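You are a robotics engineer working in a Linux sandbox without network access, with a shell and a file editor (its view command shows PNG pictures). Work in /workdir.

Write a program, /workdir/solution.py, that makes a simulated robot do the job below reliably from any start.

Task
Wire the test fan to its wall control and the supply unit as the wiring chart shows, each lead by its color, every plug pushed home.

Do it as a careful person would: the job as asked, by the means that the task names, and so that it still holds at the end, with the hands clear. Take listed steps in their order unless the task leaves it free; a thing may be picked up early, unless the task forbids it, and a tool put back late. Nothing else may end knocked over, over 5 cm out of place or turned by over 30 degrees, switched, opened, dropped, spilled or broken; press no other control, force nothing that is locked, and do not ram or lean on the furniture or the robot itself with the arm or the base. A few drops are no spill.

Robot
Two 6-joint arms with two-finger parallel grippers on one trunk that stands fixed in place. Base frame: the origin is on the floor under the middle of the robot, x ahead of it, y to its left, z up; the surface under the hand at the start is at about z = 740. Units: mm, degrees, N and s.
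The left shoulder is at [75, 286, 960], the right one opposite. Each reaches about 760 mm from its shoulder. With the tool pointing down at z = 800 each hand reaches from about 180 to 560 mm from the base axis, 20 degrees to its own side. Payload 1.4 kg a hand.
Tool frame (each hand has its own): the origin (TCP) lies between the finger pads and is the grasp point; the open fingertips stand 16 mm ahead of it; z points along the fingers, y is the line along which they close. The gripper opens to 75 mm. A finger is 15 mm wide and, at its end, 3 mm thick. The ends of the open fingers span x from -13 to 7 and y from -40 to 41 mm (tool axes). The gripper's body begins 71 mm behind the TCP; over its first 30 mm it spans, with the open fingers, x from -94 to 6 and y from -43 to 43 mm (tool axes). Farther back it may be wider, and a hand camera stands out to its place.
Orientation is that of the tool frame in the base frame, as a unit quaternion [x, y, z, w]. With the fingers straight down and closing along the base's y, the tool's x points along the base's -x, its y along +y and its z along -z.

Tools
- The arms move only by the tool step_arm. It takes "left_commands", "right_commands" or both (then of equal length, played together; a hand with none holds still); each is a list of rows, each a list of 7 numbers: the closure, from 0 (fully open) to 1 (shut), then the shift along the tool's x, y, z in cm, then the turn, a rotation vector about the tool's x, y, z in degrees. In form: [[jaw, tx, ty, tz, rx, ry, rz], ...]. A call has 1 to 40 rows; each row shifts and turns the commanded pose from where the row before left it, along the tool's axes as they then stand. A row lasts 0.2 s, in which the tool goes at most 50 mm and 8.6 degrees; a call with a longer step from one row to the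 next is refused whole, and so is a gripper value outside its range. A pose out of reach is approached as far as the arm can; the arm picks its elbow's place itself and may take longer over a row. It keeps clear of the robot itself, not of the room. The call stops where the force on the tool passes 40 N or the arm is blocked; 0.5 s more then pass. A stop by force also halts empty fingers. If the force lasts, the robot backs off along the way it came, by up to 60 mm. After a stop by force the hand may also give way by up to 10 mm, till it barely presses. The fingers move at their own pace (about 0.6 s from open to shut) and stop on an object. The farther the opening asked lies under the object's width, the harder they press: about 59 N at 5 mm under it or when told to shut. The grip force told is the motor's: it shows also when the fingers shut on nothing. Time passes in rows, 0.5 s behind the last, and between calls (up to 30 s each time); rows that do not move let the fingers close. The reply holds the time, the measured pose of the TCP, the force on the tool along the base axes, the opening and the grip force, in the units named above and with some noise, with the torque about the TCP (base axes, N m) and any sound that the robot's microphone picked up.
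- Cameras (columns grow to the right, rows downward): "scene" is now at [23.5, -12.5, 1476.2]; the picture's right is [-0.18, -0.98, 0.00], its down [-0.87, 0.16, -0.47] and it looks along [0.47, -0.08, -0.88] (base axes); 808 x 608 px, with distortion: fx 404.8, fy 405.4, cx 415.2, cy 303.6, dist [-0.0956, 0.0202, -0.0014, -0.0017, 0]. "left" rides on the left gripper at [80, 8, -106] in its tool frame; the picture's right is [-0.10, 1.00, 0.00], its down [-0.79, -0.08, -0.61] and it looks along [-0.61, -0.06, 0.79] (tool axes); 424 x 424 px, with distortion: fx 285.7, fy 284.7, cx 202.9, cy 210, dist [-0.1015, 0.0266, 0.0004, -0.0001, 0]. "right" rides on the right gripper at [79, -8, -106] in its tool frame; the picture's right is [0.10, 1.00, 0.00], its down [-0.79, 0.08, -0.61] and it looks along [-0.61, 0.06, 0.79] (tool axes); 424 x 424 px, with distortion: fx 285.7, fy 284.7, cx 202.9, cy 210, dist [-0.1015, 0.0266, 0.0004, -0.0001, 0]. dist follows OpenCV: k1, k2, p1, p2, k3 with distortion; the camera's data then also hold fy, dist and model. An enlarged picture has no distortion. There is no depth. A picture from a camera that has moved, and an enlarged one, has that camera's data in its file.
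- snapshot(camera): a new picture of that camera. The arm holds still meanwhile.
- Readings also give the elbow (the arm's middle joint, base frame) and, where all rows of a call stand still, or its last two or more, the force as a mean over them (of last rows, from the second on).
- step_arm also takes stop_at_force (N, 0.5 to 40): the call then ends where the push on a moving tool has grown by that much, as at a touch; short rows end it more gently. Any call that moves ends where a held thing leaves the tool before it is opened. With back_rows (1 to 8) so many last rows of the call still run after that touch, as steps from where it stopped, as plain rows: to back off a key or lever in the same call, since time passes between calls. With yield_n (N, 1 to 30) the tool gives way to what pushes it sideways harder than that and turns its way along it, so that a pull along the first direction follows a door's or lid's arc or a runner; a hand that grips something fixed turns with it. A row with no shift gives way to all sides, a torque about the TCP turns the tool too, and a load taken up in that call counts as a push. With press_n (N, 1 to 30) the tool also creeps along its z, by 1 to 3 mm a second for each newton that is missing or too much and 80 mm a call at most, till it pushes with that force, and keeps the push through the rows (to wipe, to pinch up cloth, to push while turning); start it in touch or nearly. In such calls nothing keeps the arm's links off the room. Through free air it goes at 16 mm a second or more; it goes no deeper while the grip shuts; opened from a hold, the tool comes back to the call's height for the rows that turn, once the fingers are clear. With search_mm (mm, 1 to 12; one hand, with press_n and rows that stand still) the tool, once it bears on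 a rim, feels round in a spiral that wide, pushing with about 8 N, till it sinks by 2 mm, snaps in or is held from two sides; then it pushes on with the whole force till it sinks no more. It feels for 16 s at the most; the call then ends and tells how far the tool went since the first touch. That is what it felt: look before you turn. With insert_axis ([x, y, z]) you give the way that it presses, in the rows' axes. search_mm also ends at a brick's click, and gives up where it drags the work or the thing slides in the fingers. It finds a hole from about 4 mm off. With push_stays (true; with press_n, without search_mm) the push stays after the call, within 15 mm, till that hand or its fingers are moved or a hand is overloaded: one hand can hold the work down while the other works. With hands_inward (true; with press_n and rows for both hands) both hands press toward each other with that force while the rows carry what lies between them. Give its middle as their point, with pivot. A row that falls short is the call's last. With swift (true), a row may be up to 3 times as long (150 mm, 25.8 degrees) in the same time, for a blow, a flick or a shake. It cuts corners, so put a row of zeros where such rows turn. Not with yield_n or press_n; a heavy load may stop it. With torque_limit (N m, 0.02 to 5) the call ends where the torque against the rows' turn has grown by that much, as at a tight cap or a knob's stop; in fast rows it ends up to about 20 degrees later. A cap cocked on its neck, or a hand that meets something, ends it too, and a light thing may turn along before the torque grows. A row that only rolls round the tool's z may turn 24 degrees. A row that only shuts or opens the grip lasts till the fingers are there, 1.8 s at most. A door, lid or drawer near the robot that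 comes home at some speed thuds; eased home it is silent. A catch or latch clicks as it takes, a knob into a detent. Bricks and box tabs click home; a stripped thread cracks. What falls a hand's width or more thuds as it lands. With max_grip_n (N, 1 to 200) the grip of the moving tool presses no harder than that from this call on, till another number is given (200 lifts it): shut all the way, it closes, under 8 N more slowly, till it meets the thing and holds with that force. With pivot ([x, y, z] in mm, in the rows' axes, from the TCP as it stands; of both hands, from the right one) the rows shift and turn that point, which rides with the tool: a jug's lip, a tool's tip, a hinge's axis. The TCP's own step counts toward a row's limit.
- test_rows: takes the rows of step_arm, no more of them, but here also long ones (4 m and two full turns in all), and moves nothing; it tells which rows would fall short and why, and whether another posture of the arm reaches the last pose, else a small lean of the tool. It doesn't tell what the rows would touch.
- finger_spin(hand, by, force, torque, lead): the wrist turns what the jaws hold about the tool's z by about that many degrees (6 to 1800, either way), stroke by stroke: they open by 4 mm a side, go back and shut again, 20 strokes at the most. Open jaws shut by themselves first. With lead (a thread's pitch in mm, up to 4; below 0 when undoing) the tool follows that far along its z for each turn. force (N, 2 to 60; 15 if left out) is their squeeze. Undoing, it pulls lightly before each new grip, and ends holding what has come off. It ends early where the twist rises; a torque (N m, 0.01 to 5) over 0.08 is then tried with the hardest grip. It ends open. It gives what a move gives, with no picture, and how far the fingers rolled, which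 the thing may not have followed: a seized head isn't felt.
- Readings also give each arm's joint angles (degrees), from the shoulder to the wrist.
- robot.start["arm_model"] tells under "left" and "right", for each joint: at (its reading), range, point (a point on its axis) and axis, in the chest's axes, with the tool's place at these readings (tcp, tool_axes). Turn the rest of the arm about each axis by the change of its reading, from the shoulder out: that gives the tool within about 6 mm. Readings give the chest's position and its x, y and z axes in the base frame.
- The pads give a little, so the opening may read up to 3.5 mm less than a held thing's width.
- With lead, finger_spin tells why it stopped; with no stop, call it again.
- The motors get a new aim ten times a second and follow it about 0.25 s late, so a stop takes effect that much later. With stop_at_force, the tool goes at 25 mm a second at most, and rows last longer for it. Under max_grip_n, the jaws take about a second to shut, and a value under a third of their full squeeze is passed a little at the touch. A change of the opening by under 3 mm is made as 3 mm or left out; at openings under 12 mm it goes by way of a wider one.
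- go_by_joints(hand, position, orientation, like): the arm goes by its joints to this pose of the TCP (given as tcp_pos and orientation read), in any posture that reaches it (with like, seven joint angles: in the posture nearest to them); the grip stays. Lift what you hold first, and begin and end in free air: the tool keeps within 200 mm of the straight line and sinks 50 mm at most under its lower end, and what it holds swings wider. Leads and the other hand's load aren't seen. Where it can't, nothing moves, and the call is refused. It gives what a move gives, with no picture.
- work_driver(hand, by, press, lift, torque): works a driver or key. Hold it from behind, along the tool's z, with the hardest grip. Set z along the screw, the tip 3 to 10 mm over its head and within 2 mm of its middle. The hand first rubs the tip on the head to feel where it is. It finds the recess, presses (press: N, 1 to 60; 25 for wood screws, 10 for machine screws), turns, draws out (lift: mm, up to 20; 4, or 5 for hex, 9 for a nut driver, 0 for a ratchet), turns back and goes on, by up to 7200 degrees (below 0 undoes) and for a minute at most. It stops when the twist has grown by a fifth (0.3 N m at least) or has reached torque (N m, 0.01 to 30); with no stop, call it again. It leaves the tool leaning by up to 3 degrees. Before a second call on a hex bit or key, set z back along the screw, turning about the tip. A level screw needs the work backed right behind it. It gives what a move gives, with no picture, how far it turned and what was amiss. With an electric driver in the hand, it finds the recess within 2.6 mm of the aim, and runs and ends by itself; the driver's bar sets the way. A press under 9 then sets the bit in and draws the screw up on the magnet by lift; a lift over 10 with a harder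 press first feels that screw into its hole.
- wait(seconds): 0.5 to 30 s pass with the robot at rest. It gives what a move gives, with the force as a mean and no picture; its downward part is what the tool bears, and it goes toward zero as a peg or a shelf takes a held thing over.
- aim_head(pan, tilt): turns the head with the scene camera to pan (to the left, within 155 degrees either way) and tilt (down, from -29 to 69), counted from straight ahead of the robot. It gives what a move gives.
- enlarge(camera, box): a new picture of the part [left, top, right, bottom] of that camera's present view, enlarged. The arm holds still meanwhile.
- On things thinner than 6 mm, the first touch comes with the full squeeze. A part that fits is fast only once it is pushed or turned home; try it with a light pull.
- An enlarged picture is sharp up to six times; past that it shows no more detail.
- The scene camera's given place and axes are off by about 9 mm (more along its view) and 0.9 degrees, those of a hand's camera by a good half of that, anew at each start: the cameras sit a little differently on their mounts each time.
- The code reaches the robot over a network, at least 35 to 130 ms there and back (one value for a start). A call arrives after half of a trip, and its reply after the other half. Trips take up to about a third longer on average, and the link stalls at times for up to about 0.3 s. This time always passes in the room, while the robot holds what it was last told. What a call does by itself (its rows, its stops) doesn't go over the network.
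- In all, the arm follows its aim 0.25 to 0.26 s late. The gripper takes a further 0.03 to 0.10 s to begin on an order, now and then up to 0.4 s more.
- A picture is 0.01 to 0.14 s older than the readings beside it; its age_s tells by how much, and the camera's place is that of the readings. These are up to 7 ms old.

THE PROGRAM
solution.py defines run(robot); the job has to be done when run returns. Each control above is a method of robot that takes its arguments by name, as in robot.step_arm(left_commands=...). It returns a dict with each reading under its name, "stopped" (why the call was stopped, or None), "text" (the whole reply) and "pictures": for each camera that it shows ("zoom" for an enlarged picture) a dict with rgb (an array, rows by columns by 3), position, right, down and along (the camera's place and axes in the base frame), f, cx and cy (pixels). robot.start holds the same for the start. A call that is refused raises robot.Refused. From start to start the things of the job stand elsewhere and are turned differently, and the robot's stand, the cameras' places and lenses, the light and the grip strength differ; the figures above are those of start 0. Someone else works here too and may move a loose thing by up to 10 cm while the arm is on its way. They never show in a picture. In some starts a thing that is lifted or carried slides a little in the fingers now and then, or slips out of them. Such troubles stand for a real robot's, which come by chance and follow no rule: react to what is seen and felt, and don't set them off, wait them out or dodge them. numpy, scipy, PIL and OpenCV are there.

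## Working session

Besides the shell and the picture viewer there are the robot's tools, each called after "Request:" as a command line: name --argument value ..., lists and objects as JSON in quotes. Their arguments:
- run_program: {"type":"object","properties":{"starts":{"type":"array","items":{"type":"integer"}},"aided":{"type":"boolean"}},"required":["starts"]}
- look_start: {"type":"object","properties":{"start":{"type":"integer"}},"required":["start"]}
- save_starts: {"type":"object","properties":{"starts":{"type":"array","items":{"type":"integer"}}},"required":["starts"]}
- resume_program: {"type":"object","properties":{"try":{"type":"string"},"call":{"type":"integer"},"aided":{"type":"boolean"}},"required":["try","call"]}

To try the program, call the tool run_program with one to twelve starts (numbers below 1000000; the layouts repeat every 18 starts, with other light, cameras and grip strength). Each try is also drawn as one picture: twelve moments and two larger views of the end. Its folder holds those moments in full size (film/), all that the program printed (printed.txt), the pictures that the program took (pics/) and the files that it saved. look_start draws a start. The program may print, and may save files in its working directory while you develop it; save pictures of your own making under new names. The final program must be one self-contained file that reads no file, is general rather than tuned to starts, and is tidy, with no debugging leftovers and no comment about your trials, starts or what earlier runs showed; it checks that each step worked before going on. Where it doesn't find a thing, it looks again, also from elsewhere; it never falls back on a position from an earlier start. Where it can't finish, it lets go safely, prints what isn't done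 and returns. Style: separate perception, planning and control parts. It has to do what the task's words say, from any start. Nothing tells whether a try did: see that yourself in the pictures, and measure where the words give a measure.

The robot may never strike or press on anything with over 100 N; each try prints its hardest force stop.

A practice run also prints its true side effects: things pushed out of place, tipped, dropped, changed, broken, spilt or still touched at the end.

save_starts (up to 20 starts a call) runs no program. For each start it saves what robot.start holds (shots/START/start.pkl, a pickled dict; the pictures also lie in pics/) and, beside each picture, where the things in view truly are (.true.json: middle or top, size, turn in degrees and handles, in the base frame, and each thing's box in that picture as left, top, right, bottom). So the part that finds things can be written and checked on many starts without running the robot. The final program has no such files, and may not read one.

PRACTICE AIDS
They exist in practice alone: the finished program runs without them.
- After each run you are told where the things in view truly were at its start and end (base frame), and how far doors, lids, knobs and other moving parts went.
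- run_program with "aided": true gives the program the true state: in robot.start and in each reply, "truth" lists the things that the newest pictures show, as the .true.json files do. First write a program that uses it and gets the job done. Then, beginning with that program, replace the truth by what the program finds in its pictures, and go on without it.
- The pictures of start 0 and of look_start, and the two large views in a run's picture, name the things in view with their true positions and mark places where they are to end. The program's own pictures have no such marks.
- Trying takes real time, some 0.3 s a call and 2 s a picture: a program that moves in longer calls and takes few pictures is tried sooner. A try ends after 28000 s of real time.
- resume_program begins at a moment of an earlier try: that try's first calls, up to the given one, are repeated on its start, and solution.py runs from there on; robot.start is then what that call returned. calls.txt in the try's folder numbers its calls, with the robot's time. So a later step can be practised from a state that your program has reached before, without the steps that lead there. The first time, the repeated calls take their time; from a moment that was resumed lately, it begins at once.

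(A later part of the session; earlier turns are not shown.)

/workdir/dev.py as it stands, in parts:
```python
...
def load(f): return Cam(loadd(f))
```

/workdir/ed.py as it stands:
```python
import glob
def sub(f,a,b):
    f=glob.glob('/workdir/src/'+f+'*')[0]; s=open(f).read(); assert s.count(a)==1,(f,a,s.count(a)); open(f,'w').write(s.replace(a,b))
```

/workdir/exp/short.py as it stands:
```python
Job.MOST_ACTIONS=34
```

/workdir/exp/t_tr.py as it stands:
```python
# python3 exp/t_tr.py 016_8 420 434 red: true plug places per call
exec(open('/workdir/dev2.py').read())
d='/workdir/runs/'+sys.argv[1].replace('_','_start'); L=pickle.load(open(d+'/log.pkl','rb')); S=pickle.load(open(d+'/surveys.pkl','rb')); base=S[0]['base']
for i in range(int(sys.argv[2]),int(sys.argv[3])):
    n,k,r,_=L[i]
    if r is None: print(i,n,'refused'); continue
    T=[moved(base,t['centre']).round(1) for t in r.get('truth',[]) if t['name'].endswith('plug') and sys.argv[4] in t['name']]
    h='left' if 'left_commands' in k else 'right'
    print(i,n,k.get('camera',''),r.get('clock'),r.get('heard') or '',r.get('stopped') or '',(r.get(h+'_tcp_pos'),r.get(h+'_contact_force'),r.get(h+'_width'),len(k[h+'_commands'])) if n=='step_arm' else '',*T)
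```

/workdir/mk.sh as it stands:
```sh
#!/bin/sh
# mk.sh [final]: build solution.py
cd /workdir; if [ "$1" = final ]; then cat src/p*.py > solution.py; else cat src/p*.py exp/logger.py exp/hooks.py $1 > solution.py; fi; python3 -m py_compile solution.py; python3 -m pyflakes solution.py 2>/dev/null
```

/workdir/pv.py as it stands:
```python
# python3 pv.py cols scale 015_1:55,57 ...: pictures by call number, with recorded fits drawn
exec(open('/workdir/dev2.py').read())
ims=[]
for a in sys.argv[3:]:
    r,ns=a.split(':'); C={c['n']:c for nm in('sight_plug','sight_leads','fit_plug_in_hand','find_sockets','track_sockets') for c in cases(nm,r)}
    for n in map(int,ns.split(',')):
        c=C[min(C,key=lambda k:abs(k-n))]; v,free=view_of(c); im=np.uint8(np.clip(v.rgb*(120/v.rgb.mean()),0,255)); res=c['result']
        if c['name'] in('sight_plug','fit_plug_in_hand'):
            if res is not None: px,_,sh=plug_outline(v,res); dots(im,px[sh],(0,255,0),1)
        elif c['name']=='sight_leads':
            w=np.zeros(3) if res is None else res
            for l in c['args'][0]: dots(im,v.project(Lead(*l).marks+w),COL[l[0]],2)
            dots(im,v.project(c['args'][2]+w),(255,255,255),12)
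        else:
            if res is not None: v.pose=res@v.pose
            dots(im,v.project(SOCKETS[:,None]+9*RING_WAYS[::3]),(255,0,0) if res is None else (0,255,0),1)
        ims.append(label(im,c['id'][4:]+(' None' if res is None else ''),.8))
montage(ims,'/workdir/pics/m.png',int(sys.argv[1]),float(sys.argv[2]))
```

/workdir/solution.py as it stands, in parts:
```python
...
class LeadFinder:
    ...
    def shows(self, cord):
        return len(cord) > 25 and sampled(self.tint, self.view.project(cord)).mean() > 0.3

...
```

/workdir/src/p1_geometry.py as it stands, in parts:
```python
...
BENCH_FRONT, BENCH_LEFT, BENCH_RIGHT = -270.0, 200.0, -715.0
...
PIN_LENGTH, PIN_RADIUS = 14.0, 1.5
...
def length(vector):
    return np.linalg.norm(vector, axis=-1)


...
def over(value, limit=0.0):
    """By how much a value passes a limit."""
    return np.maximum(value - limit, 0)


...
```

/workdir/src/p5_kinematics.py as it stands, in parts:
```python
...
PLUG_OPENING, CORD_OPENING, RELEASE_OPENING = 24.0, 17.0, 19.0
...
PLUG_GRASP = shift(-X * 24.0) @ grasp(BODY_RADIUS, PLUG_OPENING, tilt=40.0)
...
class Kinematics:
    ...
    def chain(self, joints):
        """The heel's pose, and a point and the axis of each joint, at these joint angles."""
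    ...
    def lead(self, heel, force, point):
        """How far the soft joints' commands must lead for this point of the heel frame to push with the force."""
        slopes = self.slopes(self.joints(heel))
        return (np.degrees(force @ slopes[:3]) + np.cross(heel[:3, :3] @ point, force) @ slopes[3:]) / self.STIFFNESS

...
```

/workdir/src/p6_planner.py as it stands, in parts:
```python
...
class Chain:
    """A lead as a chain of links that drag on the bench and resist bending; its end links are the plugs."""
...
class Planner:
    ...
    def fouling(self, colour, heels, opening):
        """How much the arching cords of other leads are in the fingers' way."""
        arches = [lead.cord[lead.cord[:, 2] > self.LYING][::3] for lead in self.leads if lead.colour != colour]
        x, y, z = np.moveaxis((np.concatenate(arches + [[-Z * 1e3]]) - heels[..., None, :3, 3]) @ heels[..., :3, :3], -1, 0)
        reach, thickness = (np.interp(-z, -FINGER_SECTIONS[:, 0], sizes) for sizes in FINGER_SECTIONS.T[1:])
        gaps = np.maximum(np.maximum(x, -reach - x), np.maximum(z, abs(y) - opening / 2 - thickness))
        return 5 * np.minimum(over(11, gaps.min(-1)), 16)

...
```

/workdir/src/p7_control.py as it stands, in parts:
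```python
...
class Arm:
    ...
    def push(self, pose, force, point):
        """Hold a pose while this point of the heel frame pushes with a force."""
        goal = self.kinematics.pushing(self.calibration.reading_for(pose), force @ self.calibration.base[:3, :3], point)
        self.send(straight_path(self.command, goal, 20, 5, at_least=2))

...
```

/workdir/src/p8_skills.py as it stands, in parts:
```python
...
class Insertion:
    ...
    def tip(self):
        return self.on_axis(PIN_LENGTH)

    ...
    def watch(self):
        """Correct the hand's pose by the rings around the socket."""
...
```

View /workdir/pics/m.png

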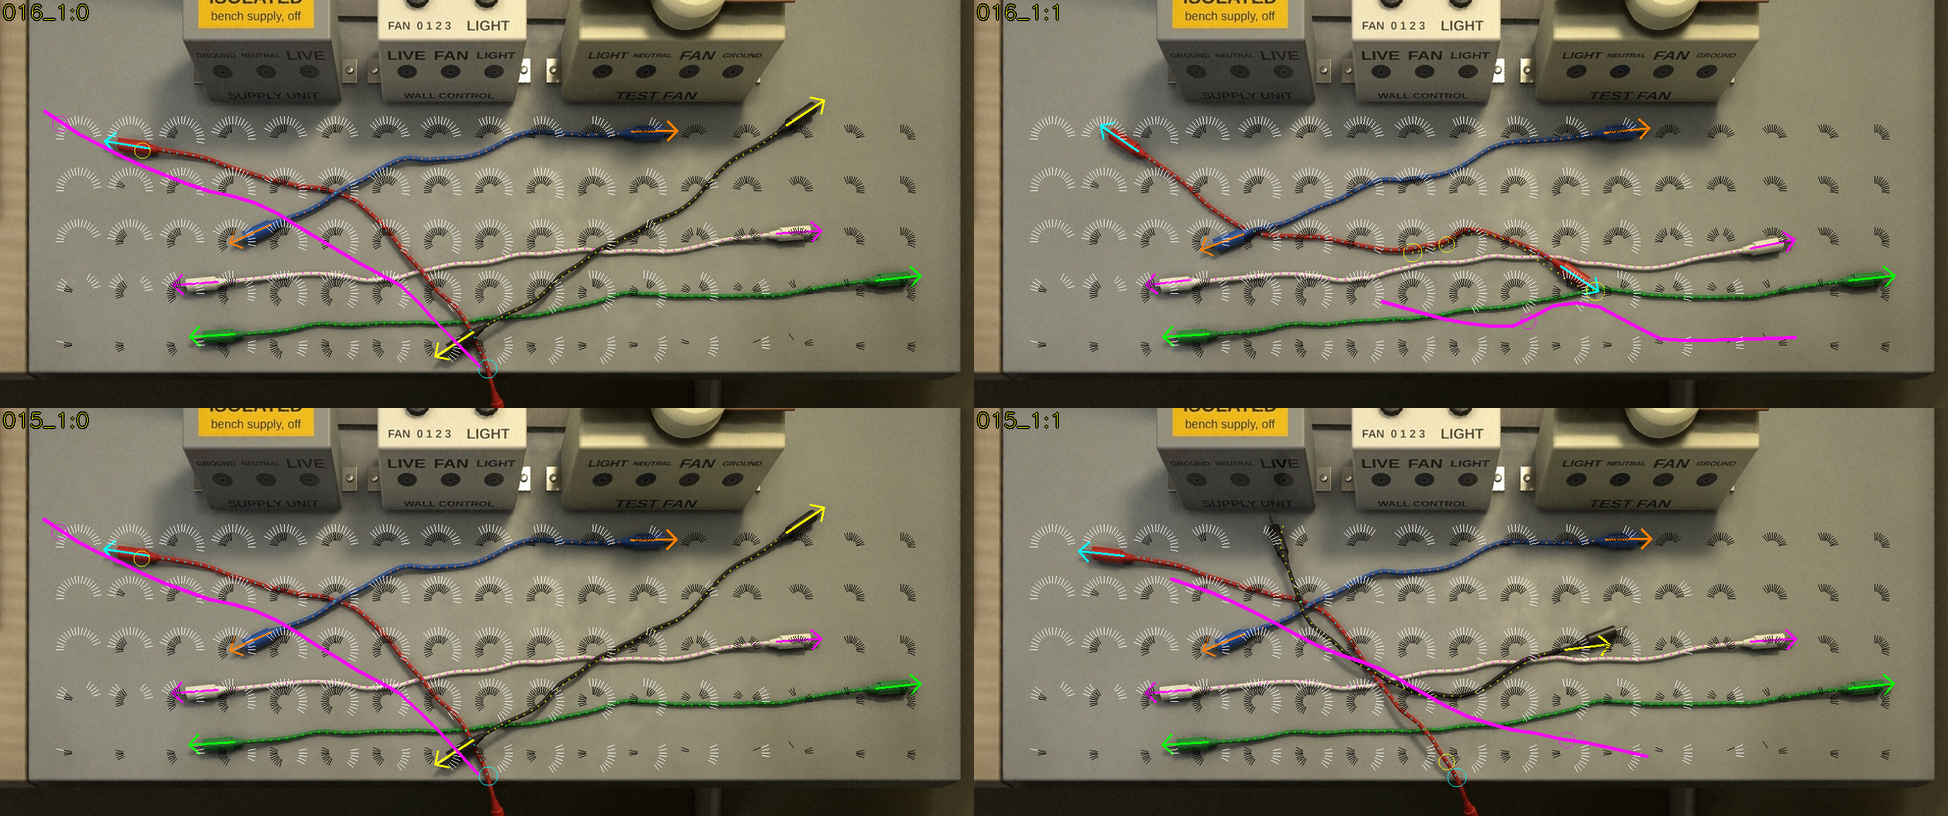

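```bash
cd /workdir && cat > /tmp/e.py <<'EOF'
import sys; sys.path.insert(0,'/workdir')
from ed import sub
sub('p6','''    def middle(self, link):
''','''    @property
    def overhanging(self):
        return self.nodes[(self.nodes[:, 0] < BENCH_FRONT - 10) | (self.nodes[:, 1] < BENCH_RIGHT - 10)]

    def middle(self, link):
''')
sub('p6','''        x, y, _ = Chain(lead).nodes.T
        at_risk = len(lead.loose) == 2 and (x.min() < BENCH_FRONT - 10 or y.min() < BENCH_RIGHT - 10)
''','''        at_risk = len(lead.loose) == 2 and len(Chain(lead).overhanging) > 0
''')
sub('p6','''        """(cost, link, hand, heel, opening) of the best hold of each hand on each link that shows."""
''','''        """(cost, link, hand, heel, opening) of the best hold of each hand on each link that shows.

        An overhanging end is drawn in from afar: lifted, it would tip what lies on it off the bench.
        """
''')
sub('p6','''            cost += sum(30 for place in self.misses if length(place - spot) < 30)
''','''            cost += sum(30 for place in self.misses if length(place - spot) < 30)
            cost += over(220, length(chain.overhanging - spot)).max(initial=0)
''')
EOF
python3 /tmp/e.py; for x in 5:62 6:571 9:270; do grep -A14 "^== ${x#*:} " runs/016_start${x%:*}/printed.txt | cut -c1-100; done; python3 pv.py 5 0.9 016_11:257,259,264,269,283
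```

```text
== 62 t85 PlugIn right black ->2 roll 20 from [-150. -130.] 111
   65 sight (array([1.1, 7.1, 0. ]), array([0., 0., 7.]))
   67 sight (array([-4.9,  7.6,  0. ]), array([ 0.,  0., -1.]))
   71 touch z 7.1 lag -12.4
   72 in hand [ 3.1  0.1 -4.1] [-0.   1.7  0.9]
   76 touch z 7.3 lag -9.9
   77 in hand [ 1.7  2.7 -4. ] [-0.   1.8  0.8]
   84 touch z 7.5 lag -8.7
   85 in hand [-1.5  1.7 -4. ] [-0.   1.1  0.2]
   89 touch z 7.2 lag -9.7
   90 in hand [-0.7  1.4 -4.1] [-0.   1.4  0.5]
With the black lead: the fingers don't get down beside the black plug.
   gaps - - - - - - - - - -
-- 99 survey black:339pp blue:339pp red:419pp white:519pp green:599pp {}
== 100 t130 PlugIn right black ->3 roll 40 from [-150. -130.] 111
== 571 t604 PlugIn left red ->8 roll -10 from [-140. -346.] -101
   574 sight (array([-0.1,  0.6,  0. ]), array([ 0.,  0., -0.]))
   576 sight (array([-0.3, -0.2,  0. ]), array([ 0.,  0., -0.]))
   581 touch z 0.9 lag -6.5
   582 in hand [10.6 -0.6  1.1] [-0.   9.5 -2.8]
   590 touch z 1.1 lag -7.4
   591 in hand [ 5.2 -1.1  0.7] [ 0.  11.7 -3.1]
   596 touch z 0.8 lag -6.3
   597 in hand [-16.1  -2.2  -0.1] [ 0.   0.8 -0.4]
   605 touch z 0.6 lag -8.0
   606 in hand [ 8.3 -1.2  0.9] [ 0.   9.8 -2.6]
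With the red lead: the fingers don't get down beside the red plug.
   gaps - - - -2.0 -2.0 -2.0 -2.0 - - -
-- 615 survey black:255S? blue:342SS red:361Sp white:519pp green:599pp {}
== 616 t649 Relay left black at [ -88. -269.] op 17 lean [0. 0.] by [ 5. -2.] yaw -50
== 270 t282 PlugIn right blue ->5 roll -40 from [-152.  -44.] 93
   273 sight (array([0.1, 2.2, 0. ]), array([0., 0., 2.]))
   275 sight (array([-1.5, 11.9,  0. ]), array([0., 0., 2.]))
   281 touch z 2.7 lag -10.8
   282 in hand [13.6 -0.8  0.9] [ 0.  10.8  4.3]
   288 touch z 2.9 lag -7.6
   289 in hand [8.3 2.6 1.4] [ 0.  10.9  3.6]
   295 touch z 3.3 lag -8.1
   296 in hand [-10.    1.    1.1] [ 0. 11.  3.]
   303 touch z 2.9 lag -7.5
   304 in hand [6.3 1.1 0.2] [-0.  12.2  3.7]
With the blue lead: the fingers don't get down beside the blue plug.
   gaps - - -2.0 -2.0 - - -1.5 - - -
-- 313 survey black:339SS blue:338Sp red:419pp white:519pp green:599pp {}
== 314 t329 Relay right blue at [-150.  -64.] op 24 lean [-15.   0.] by [-75. -80.] yaw -0
```

View /workdir/pics/m.png

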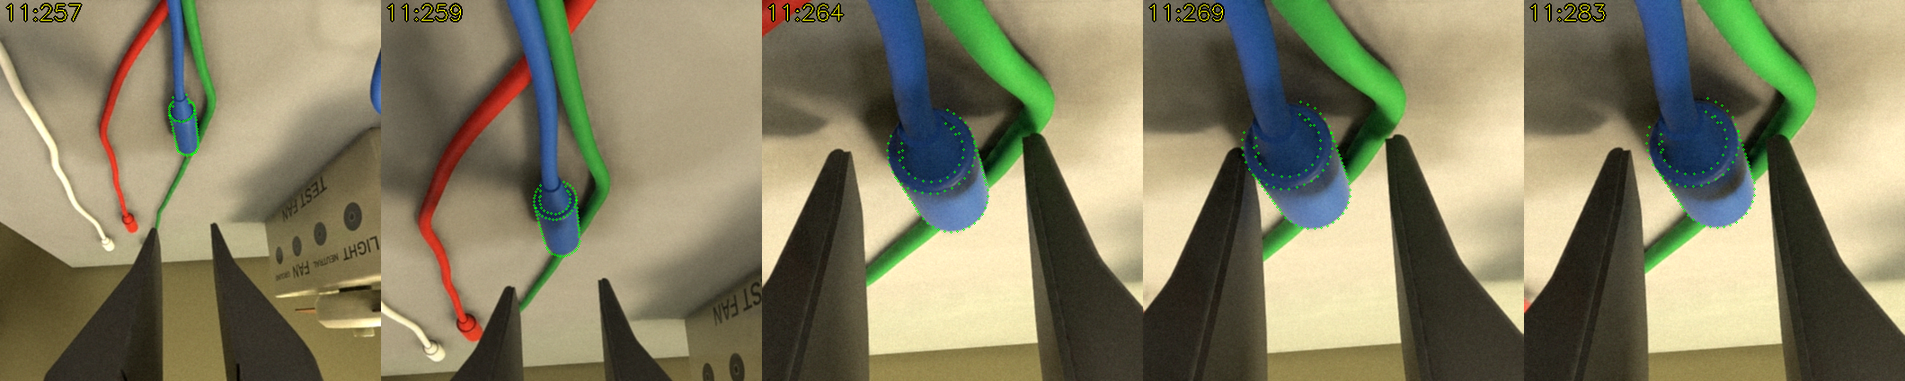

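```bash
cd /workdir && python3 pv.py 5 0.9 016_6:576,582,591,597,606 016_9:275,282,289,296,304; python3 exp/t_tr.py 016_6 581 583 red;  python3 exp/t_tr.py 016_9 281 283 blue
```

```text
581 enlarge left None    [   4.2 -223.1   45. ] [-123.9 -343.9    6. ]
582 step_arm  621.6   ([361.2, -41.8, 765.4], [-1.9, -1.3, -5.3], 23.8, 2) [   4.2 -223.1   45. ] [-123.9 -343.9    6. ]
281 enlarge right None    [-152.6  -42.7    6. ] [  -8.5 -333.7   45. ]
282 step_arm  301.4   ([395.1, 65.1, 760.2], [1.0, 1.0, -0.9], 24.3, 2) [-152.6  -42.7    6. ] [  -8.5 -333.7   45. ]
```

View /workdir/pics/m.png

```text
The path /workdir/pics/m.png does not exist. Please provide a valid path.
```

```bash
cd /workdir && python3 pv.py 5 0.9 016_6:576,582,591,597,606 016_9:275,282,289,296,304
```

```text
(no output)
```

View /workdir/pics/m.png

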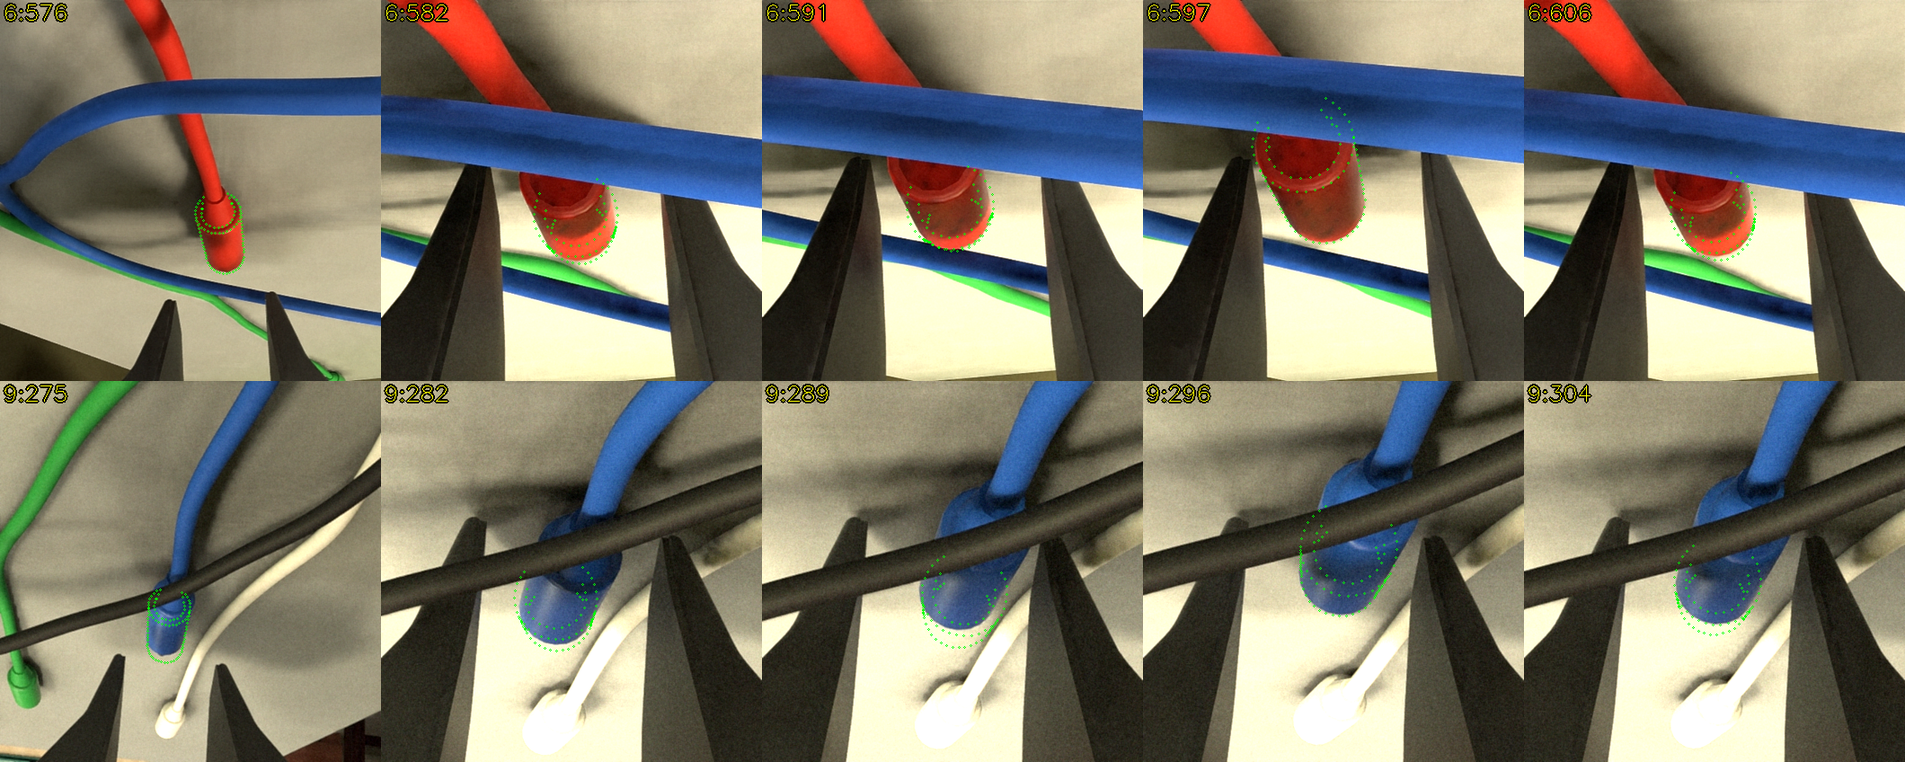

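```bash
cd /workdir && cat > exp/t_push.py <<'EOF'
# python3 exp/t_push.py RUN: statistics of the pushes
import sys,glob,re,numpy as np,collections
rows=[]
for d in sorted(glob.glob('/workdir/runs/%s*'%sys.argv[1])):
    cur=None;F=0
    for l in open(d+'/printed.txt'):
        n=[float(x) for x in re.findall(r'-?\d+\.?\d*',l)]
        if l.startswith('     F'):
            F=n[0]
            if F==9: cur=dict(d=d[-9:],T=[],ok=0); rows.append(cur)
            if 'SNAP' in l and cur and not cur['ok']: cur['ok']=F
        elif ' d ' in l and 'rear' in l:
            if F>=9 and cur: cur['T'].append((F,n[0],n[1],n[2],n[3]-.25*n[1]))
            F=0
print(sorted(collections.Counter(r['ok'] for r in rows).items()))
lat=lambda r:max([np.hypot(*t[3:]) for t in r['T']]+[0])
print('lateral ok',np.sort([lat(r) for r in rows if r['ok']])[-15:].round(1))
print('depth ok at >=15',np.sort([min([t[2] for t in r['T'] if t[0]>=15]+[99]) for r in rows if r['ok']])[:15])
for r in rows:
    if not r['ok'] and r['T']: print(r['d'],int(r['T'][0][1]),[(int(t[0]),t[2],round(float(np.hypot(*t[3:])),1)) for t in r['T']])
EOF
python3 exp/t_push.py 016
```

```text
[(0, 6), (12.0, 11), (15.0, 30), (18.0, 28), (20.0, 21), (22.0, 11), (24.0, 4), (26.0, 4)]
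lateral ok [ 6.1  6.2  6.2  6.3  6.4  6.4  6.6  6.7  6.8  6.9  6.9  8.   8.4  9.8
 22.8]
depth ok at >=15 [-21.2 -21.1 -20.6 -20.6 -19.9 -19.8 -19.7 -19.4 -19.2 -19.  -18.9 -18.7
 -18.6 -18.6 -18.4]
6_start11 660 [(9, 4.8, 0.5), (12, 4.9, 0.5), (15, 5.1, 0.5), (18, 5.1, 0.5), (20, 5.6, 0.5), (22, 5.3, 0.6), (24, 5.7, 0.6)]
6_start13 472 [(9, 7.9, 0.2), (12, 8.9, 0.2), (15, 9.2, 0.4), (18, 9.7, 0.3), (20, 10.1, 0.3), (22, 14.0, 1.3), (24, 14.4, 1.0), (26, 14.5, 0.9)]
16_start5 157 [(9, 6.3, 2.6), (12, 6.4, 2.2), (15, 7.1, 1.1), (18, 7.4, 1.0), (20, 7.5, 1.1)]
16_start5 595 [(9, 9.8, 0.1), (12, 10.9, 0.2), (15, 12.1, 0.2)]
16_start6 672 [(9, 5.3, 4.1), (12, 5.3, 4.1), (15, 5.4, 4.1), (18, 5.4, 4.2), (20, 5.4, 3.7), (22, 5.4, 3.7), (24, 5.4, 3.7), (26, 5.4, 3.7)]
16_start9 109 [(9, 8.2, 0.3), (12, 8.5, 0.2), (15, 9.3, 0.2), (18, 9.7, 0.1), (20, 10.0, 0.1), (22, 10.6, 0.1), (24, 10.9, 0.1)]
```

```bash
cd /workdir && sed -i "s/if F>=9 and cur: /if F>=9 and cur and not cur['ok']: /" exp/t_push.py && python3 exp/t_push.py 016 | head -3; python3 exp/t_tr.py 016_13 478 490 red | grep step_arm | cut -c1-150; python3 exp/t_tr.py 016_5 155 172 black | grep step_arm | cut -c1-150; python3 sm.py 016 13
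```

```text
[(0, 6), (12.0, 11), (15.0, 30), (18.0, 28), (20.0, 21), (22.0, 11), (24.0, 4), (26.0, 4)]
lateral ok [1.3 1.3 1.3 1.4 1.4 1.4 1.5 1.5 1.5 1.7 1.7 1.8 2.5 2.6 4.7]
depth ok at >=15 [4.7 6.8 6.9 7.  7.  7.  7.2 7.3 7.4 7.5 7.9 8.  8.1 8.2 8.2]
478 step_arm  510.6   ([461.1, -149.6, 813.5], [-25.2, 9.0, -1.2], 10.4, 2) [ -10.9 -211.4   45. ] [ -13.7 -431.4   45. ]
480 step_arm  511.9   ([464.1, -149.1, 814.9], [-17.6, -4.4, -2.5], 10.4, 2) [ -10.9 -211.4   45. ] [ -11.7 -431.4   45. ]
482 step_arm  513.0   ([467.2, -147.8, 814.6], [-31.7, 12.7, 0.6], 10.4, 2) [ -10.9 -211.4   45. ] [  -9.7 -431.4   45. ]
484 step_arm  514.2   ([468.0, -147.4, 814.8], [-25.3, -0.8, 2.1], 10.4, 2) [ -10.9 -211.4   45. ] [  -9.7 -431.4   45. ]
486 step_arm  515.6  stopped in row 2 (left hand): the force on the tool passed its limit at 40 N (the readings are from after the stop); the commande
487 step_arm  516.6   ([458.2, -156.3, 812.8], [1.2, -5.0, 1.8], 10.4, 2) [ -10.9 -211.4   45. ] [  -9.7 -431.4   45. ]
488 step_arm  517.6   ([458.0, -156.4, 812.5], [1.1, -4.6, 0.3], 10.4, 2) [ -10.9 -211.4   45. ] [  -9.7 -431.4   45. ]
155 step_arm  183.8   ([511.1, 57.8, 786.1], [-13.9, -2.1, -2.2], 10.4, 3) [ -16.9 -169.1   40. ] [ -70.3 -490.1    6. ]
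157 step_arm  185.1   ([512.8, 56.6, 787.0], [-17.8, -3.2, -0.7], 10.4, 3) [ -16.9 -169.1   40. ] [ -70.3 -490.1    6. ]
159 step_arm  186.3   ([514.9, 55.3, 788.8], [-25.1, -4.3, 0.2], 10.7, 2) [ -16.9 -170.1   41. ] [ -70.3 -490.1    6. ]
161 step_arm  187.4   ([516.5, 54.3, 789.9], [-22.9, -1.6, -4.1], 10.4, 2) [ -16.9 -170.1   41. ] [ -70.3 -490.1    6. ]
163 step_arm  188.6   ([517.3, 54.0, 790.4], [-24.7, -1.5, 0.0], 10.4, 2) [ -15.9 -170.1   41. ] [ -70.3 -490.1    6. ]
165 step_arm  190.2  stopped in row 2 (right hand): the arm was blocked; the commanded pose is now the measured one ([518.4, 47.2, 795.4], [-4.6, -1.4
166 step_arm  191.2   ([521.6, 49.4, 797.1], [0.7, 0.3, 1.4], 10.7, 2) [  -9.  -178.2   48. ] [ -70.4 -493.1    6. ]
167 step_arm  192.2   ([526.6, 50.0, 799.5], [0.3, -1.0, -0.8], 10.7, 2) [  -4.1 -178.3   50. ] [ -70.4 -493.1    6. ]
169 step_arm  193.6   ([526.1, 52.4, 800.6], [0.5, 0.4, 0.5], 18.7, 2) [ -26.3 -142.9    9. ] [ -72.4 -495.     6. ]
170 step_arm  195.0   ([519.9, 42.9, 811.7], [3.4, 3.0, -2.7], 18.7, 4) [ -26.3 -142.9    9. ] [ -72.4 -495.     6. ]
171 step_arm  196.4   ([479.8, 46.1, 853.7], [3.4, 0.1, -1.9], 18.7, 4) [ -26.3 -142.9    9. ] [ -72.4 -495.     6. ]
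## 016_start13 | 0/31 l3 20N ok | 1/104 ~l-black | 2/135 r2 <right out of reach> | 3/149 r2 <right out of reach> | 4/163 l2 15N ok | 5/218 l6 18N ok | 6/276 ~l-blue | 7/309 r5 12N ok | 8/368 l4 15N ok | 9/428 l8 <left force on the tool passed its limit at 40 N (the reading> NOT 13.7 | 10/502 l1 18N ok | 11/561 [white:477S?]~r-white | 12/589 l7 18N ok | 13/654 l0 18N ok | 14/717 l9 15N ok <All ten plugs are home>
```

```bash
cd /workdir && cat > /tmp/e.py <<'EOF'
import sys; sys.path.insert(0,'/workdir')
from ed import sub
sub('p8','''        """Push harder and harder, steering the plug's rear into line, till it snaps in."""
''','''        """Push harder and harder, steering the plug's rear into line, till it snaps in; then seat it firmly."""
''')
sub('p8','''            if self.snapped:
                return
            self.watch()
            if force >= 15 and self.tip[0] < 4.5:
''','''            if self.snapped:
                if force < self.FIRM:
                    self.push(X * (self.tip[0] + 4), X * min(force + 5, self.FIRM) + steering)
                return
            self.watch()
            if force >= self.FIRM and self.tip[0] > PIN_LENGTH - 0.3:
                return
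            if force >= 15 and self.tip[0] < 4.5 + over(length(self.tip[1:]), 2):
''')
sub('p8','FEELING_FORCE, SURELY_IN = 4.5, 6.0','FEELING_FORCE, FIRM, SURELY_IN = 4.5, 22.0, 6.0')
sub('p8','        if depth < self.SURELY_IN + 2:\n','        if not self.SURELY_IN + 2 < depth < PIN_LENGTH + 3:\n')
sub('p9','''    SEEN_HOME, SEEN_OUT = 0.5, 3.0  # gaps up to which a plug looks home, without and with a snap heard
''','''    SEEN_HOME, SEEN_OUT = 0.0, 3.0  # gaps up to which a plug looks home, without and with a snap heard
''')
sub('p9','''        """See which sockets hold a plug, and by what gap each plug stands out."""
''','''        """See which sockets hold a plug, and by what gap each plug stands out.

        A plug that wasn't heard to snap in counts as home only once it has had a second push.
        """
''')
sub('p9','''                    self.gaps[socket] = gap * (gap > (self.SEEN_OUT if socket in self.snapped else self.SEEN_HOME))
''','''                    home = gap <= self.SEEN_OUT if socket in self.snapped else gap <= self.SEEN_HOME and self.tried[PushHome, socket]
                    self.gaps[socket] = 0 if home else max(gap, 0.5)
''')
sub('p9','''        else:
            self.tried[action.hand, action.socket, np.sign(action.roll)] += 1
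''','')
sub('p9','''        self.tried.update([action.colour, (type(action), action.colour if isinstance(action, Relay) else action.socket)])
''','''        if isinstance(action, Relay):
            self.tried.update([action.colour, (Relay, action.colour)])
        else:
            self.tried.update([action.colour, (type(action), action.socket), (action.hand, action.socket, np.sign(action.roll))])
''')
sub('p6','''    def fouling(self, colour, heels, opening):
        """How much the arching cords of other leads are in the fingers' way."""
''','''    def fouling(self, colour, heels, opening, sight_slope=0.0):
        """How much the arching cords of other leads are in the way of the fingers, or of the sight behind them."""
''')
sub('p6','np.maximum(np.maximum(x, -reach - x),','np.maximum(np.maximum(x + sight_slope * z, -reach - x),')
sub('p6','self.fouling(colour, plugs @ PLUG_GRASP, PLUG_OPENING))','self.fouling(colour, plugs @ PLUG_GRASP, PLUG_OPENING, 0.55))')
EOF
python3 /tmp/e.py; python3 - <<'EOF'
import pickle
L=pickle.load(open('/workdir/runs/016_start13/log.pkl','rb'))
for i in range(480,485): print(i,L[i][0],[l for l in L[i][2]['text'].split('\n') if 'heard' in l or 'sound' in l or 'snap' in l])
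EOF
cat exp/t_plan.py
```

```text
480 step_arm []
481 enlarge []
482 step_arm []
483 enlarge []
484 step_arm []
# plays the whole job offline on the chain model
exec(open('/workdir/dev2.py').read())
E=pickle.load(open('/workdir/exp/ends013.pkl','rb'))
def relead(l,nodes,sockets):
    a=arc_lengths(nodes[1:-1]); cord=np.column_stack([np.interp(np.arange(0,a[-1],4),a,x) for x in nodes[1:-1].T])
    return Lead(l.colour,cord,tuple(Chain.plug(nodes,e) if sockets[e] is None and nodes[-e,0]>-270 else None for e in(0,1)),sockets)
for n in map(int,sys.argv[1:]) if sys.argv[1:] else E:
    b,Ls=E[n]; st=pickle.load(open(f'/workdir/shots/{n}/start.pkl','rb')); ib=inverse(b); b=inverse(level_pose((*ib[:2,3],740),heading(ib[:3,0])))
    arms={h:Calibration(Kinematics(st,h)) for h in HANDS}
    for a in arms.values(): a.base=b
    leads=[Lead(*l) for l in Ls]; gaps={}; tried=Counter(); t=time.time(); print('==',n); line=''
    for step in range(24):
        if len(gaps)==10: break
        P=Planner(Room(b,gaps),arms,WIRING,leads,gaps,tried,[]); A=next((a for a in P.actions() if P.whole_route(a)),None)
        if A is None: print('STUCK'); break
        i=COLOURS.index(A.colour); l=leads[i]; c=Chain(l); tried[A.colour]+=1
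        if isinstance(A,Relay):
            tried[Relay,A.colour]+=1; link=length((c.nodes[1:]+c.nodes[:-1])/2-A.taken[:3,3]).argmin(); M=A.laid@inverse(A.taken); piv=c.middle(link)
            leads[i]=relead(l,c.dragged(link,(moved(M,piv)-piv)[None],turn_of(M)[2:]*.8)[0],l.sockets); print('  ',line,describe(A)[6:],'link',link,len(c.nodes)-2); line=''
        else:
            e=int(A.plug is l.plugs[1]); link=e*(len(c.nodes)-2); nodes=c.dragged(link,((SOCKETS[A.socket]+PLUG_TAIL/2-c.middle(link))*(1,1,0))[None],-heading(A.plug[None,:3,0]))[0]
            leads[i]=relead(l,nodes[::-1] if e else nodes,(A.socket,l.sockets[0])); gaps[A.socket]=0; line+='%s%d '%(A.hand[0],A.socket)
    print('  ',line,'%.0fs'%(time.time()-t))
```

```bash
cd /workdir && timeout 550 python3 exp/t_plan.py 1 4 2>&1 | tail -30; ./mk.sh exp/short.py; df -h /workdir | tail -1; du -sh runs
```

```text
== 1
    left red at [-47.  93.] op 24 lean [0. 0.] by [53. 80.] yaw -25 link 0 19
   r2 l3  left blue at [-131.  -18.] op 24 lean [0. 0.] by [-18.  82.] yaw -25 link 0 16
   l6 r5 l8 r4 r7 r1 r0 r9  4s
== 4
    right black at [ -58. -266.] op 17 lean [-15.   0.] by [-23. -80.] yaw 25 link 4 16
   r2  right black at [ -89. -393.] op 17 lean [0. 0.] by [-20.  83.] yaw 75 link 14 15
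   r3  right blue at [ -44. -146.] op 17 lean [-15.  -6.] by [-75.  40.] yaw -0 link 6 16
   r5  right blue at [ -57. -300.] op 17 lean [-30.   0.] by [-48. -38.] yaw -25 link 13 15
   r6 r4 r8  right white at [-174. -372.] op 17 lean [0. 0.] by [ 53. -38.] yaw 50 link 21 23
   r1 r7 r0 r9  7s
/dev/vda        252G  5.1G   77G   7% /
3.2G	runs
```

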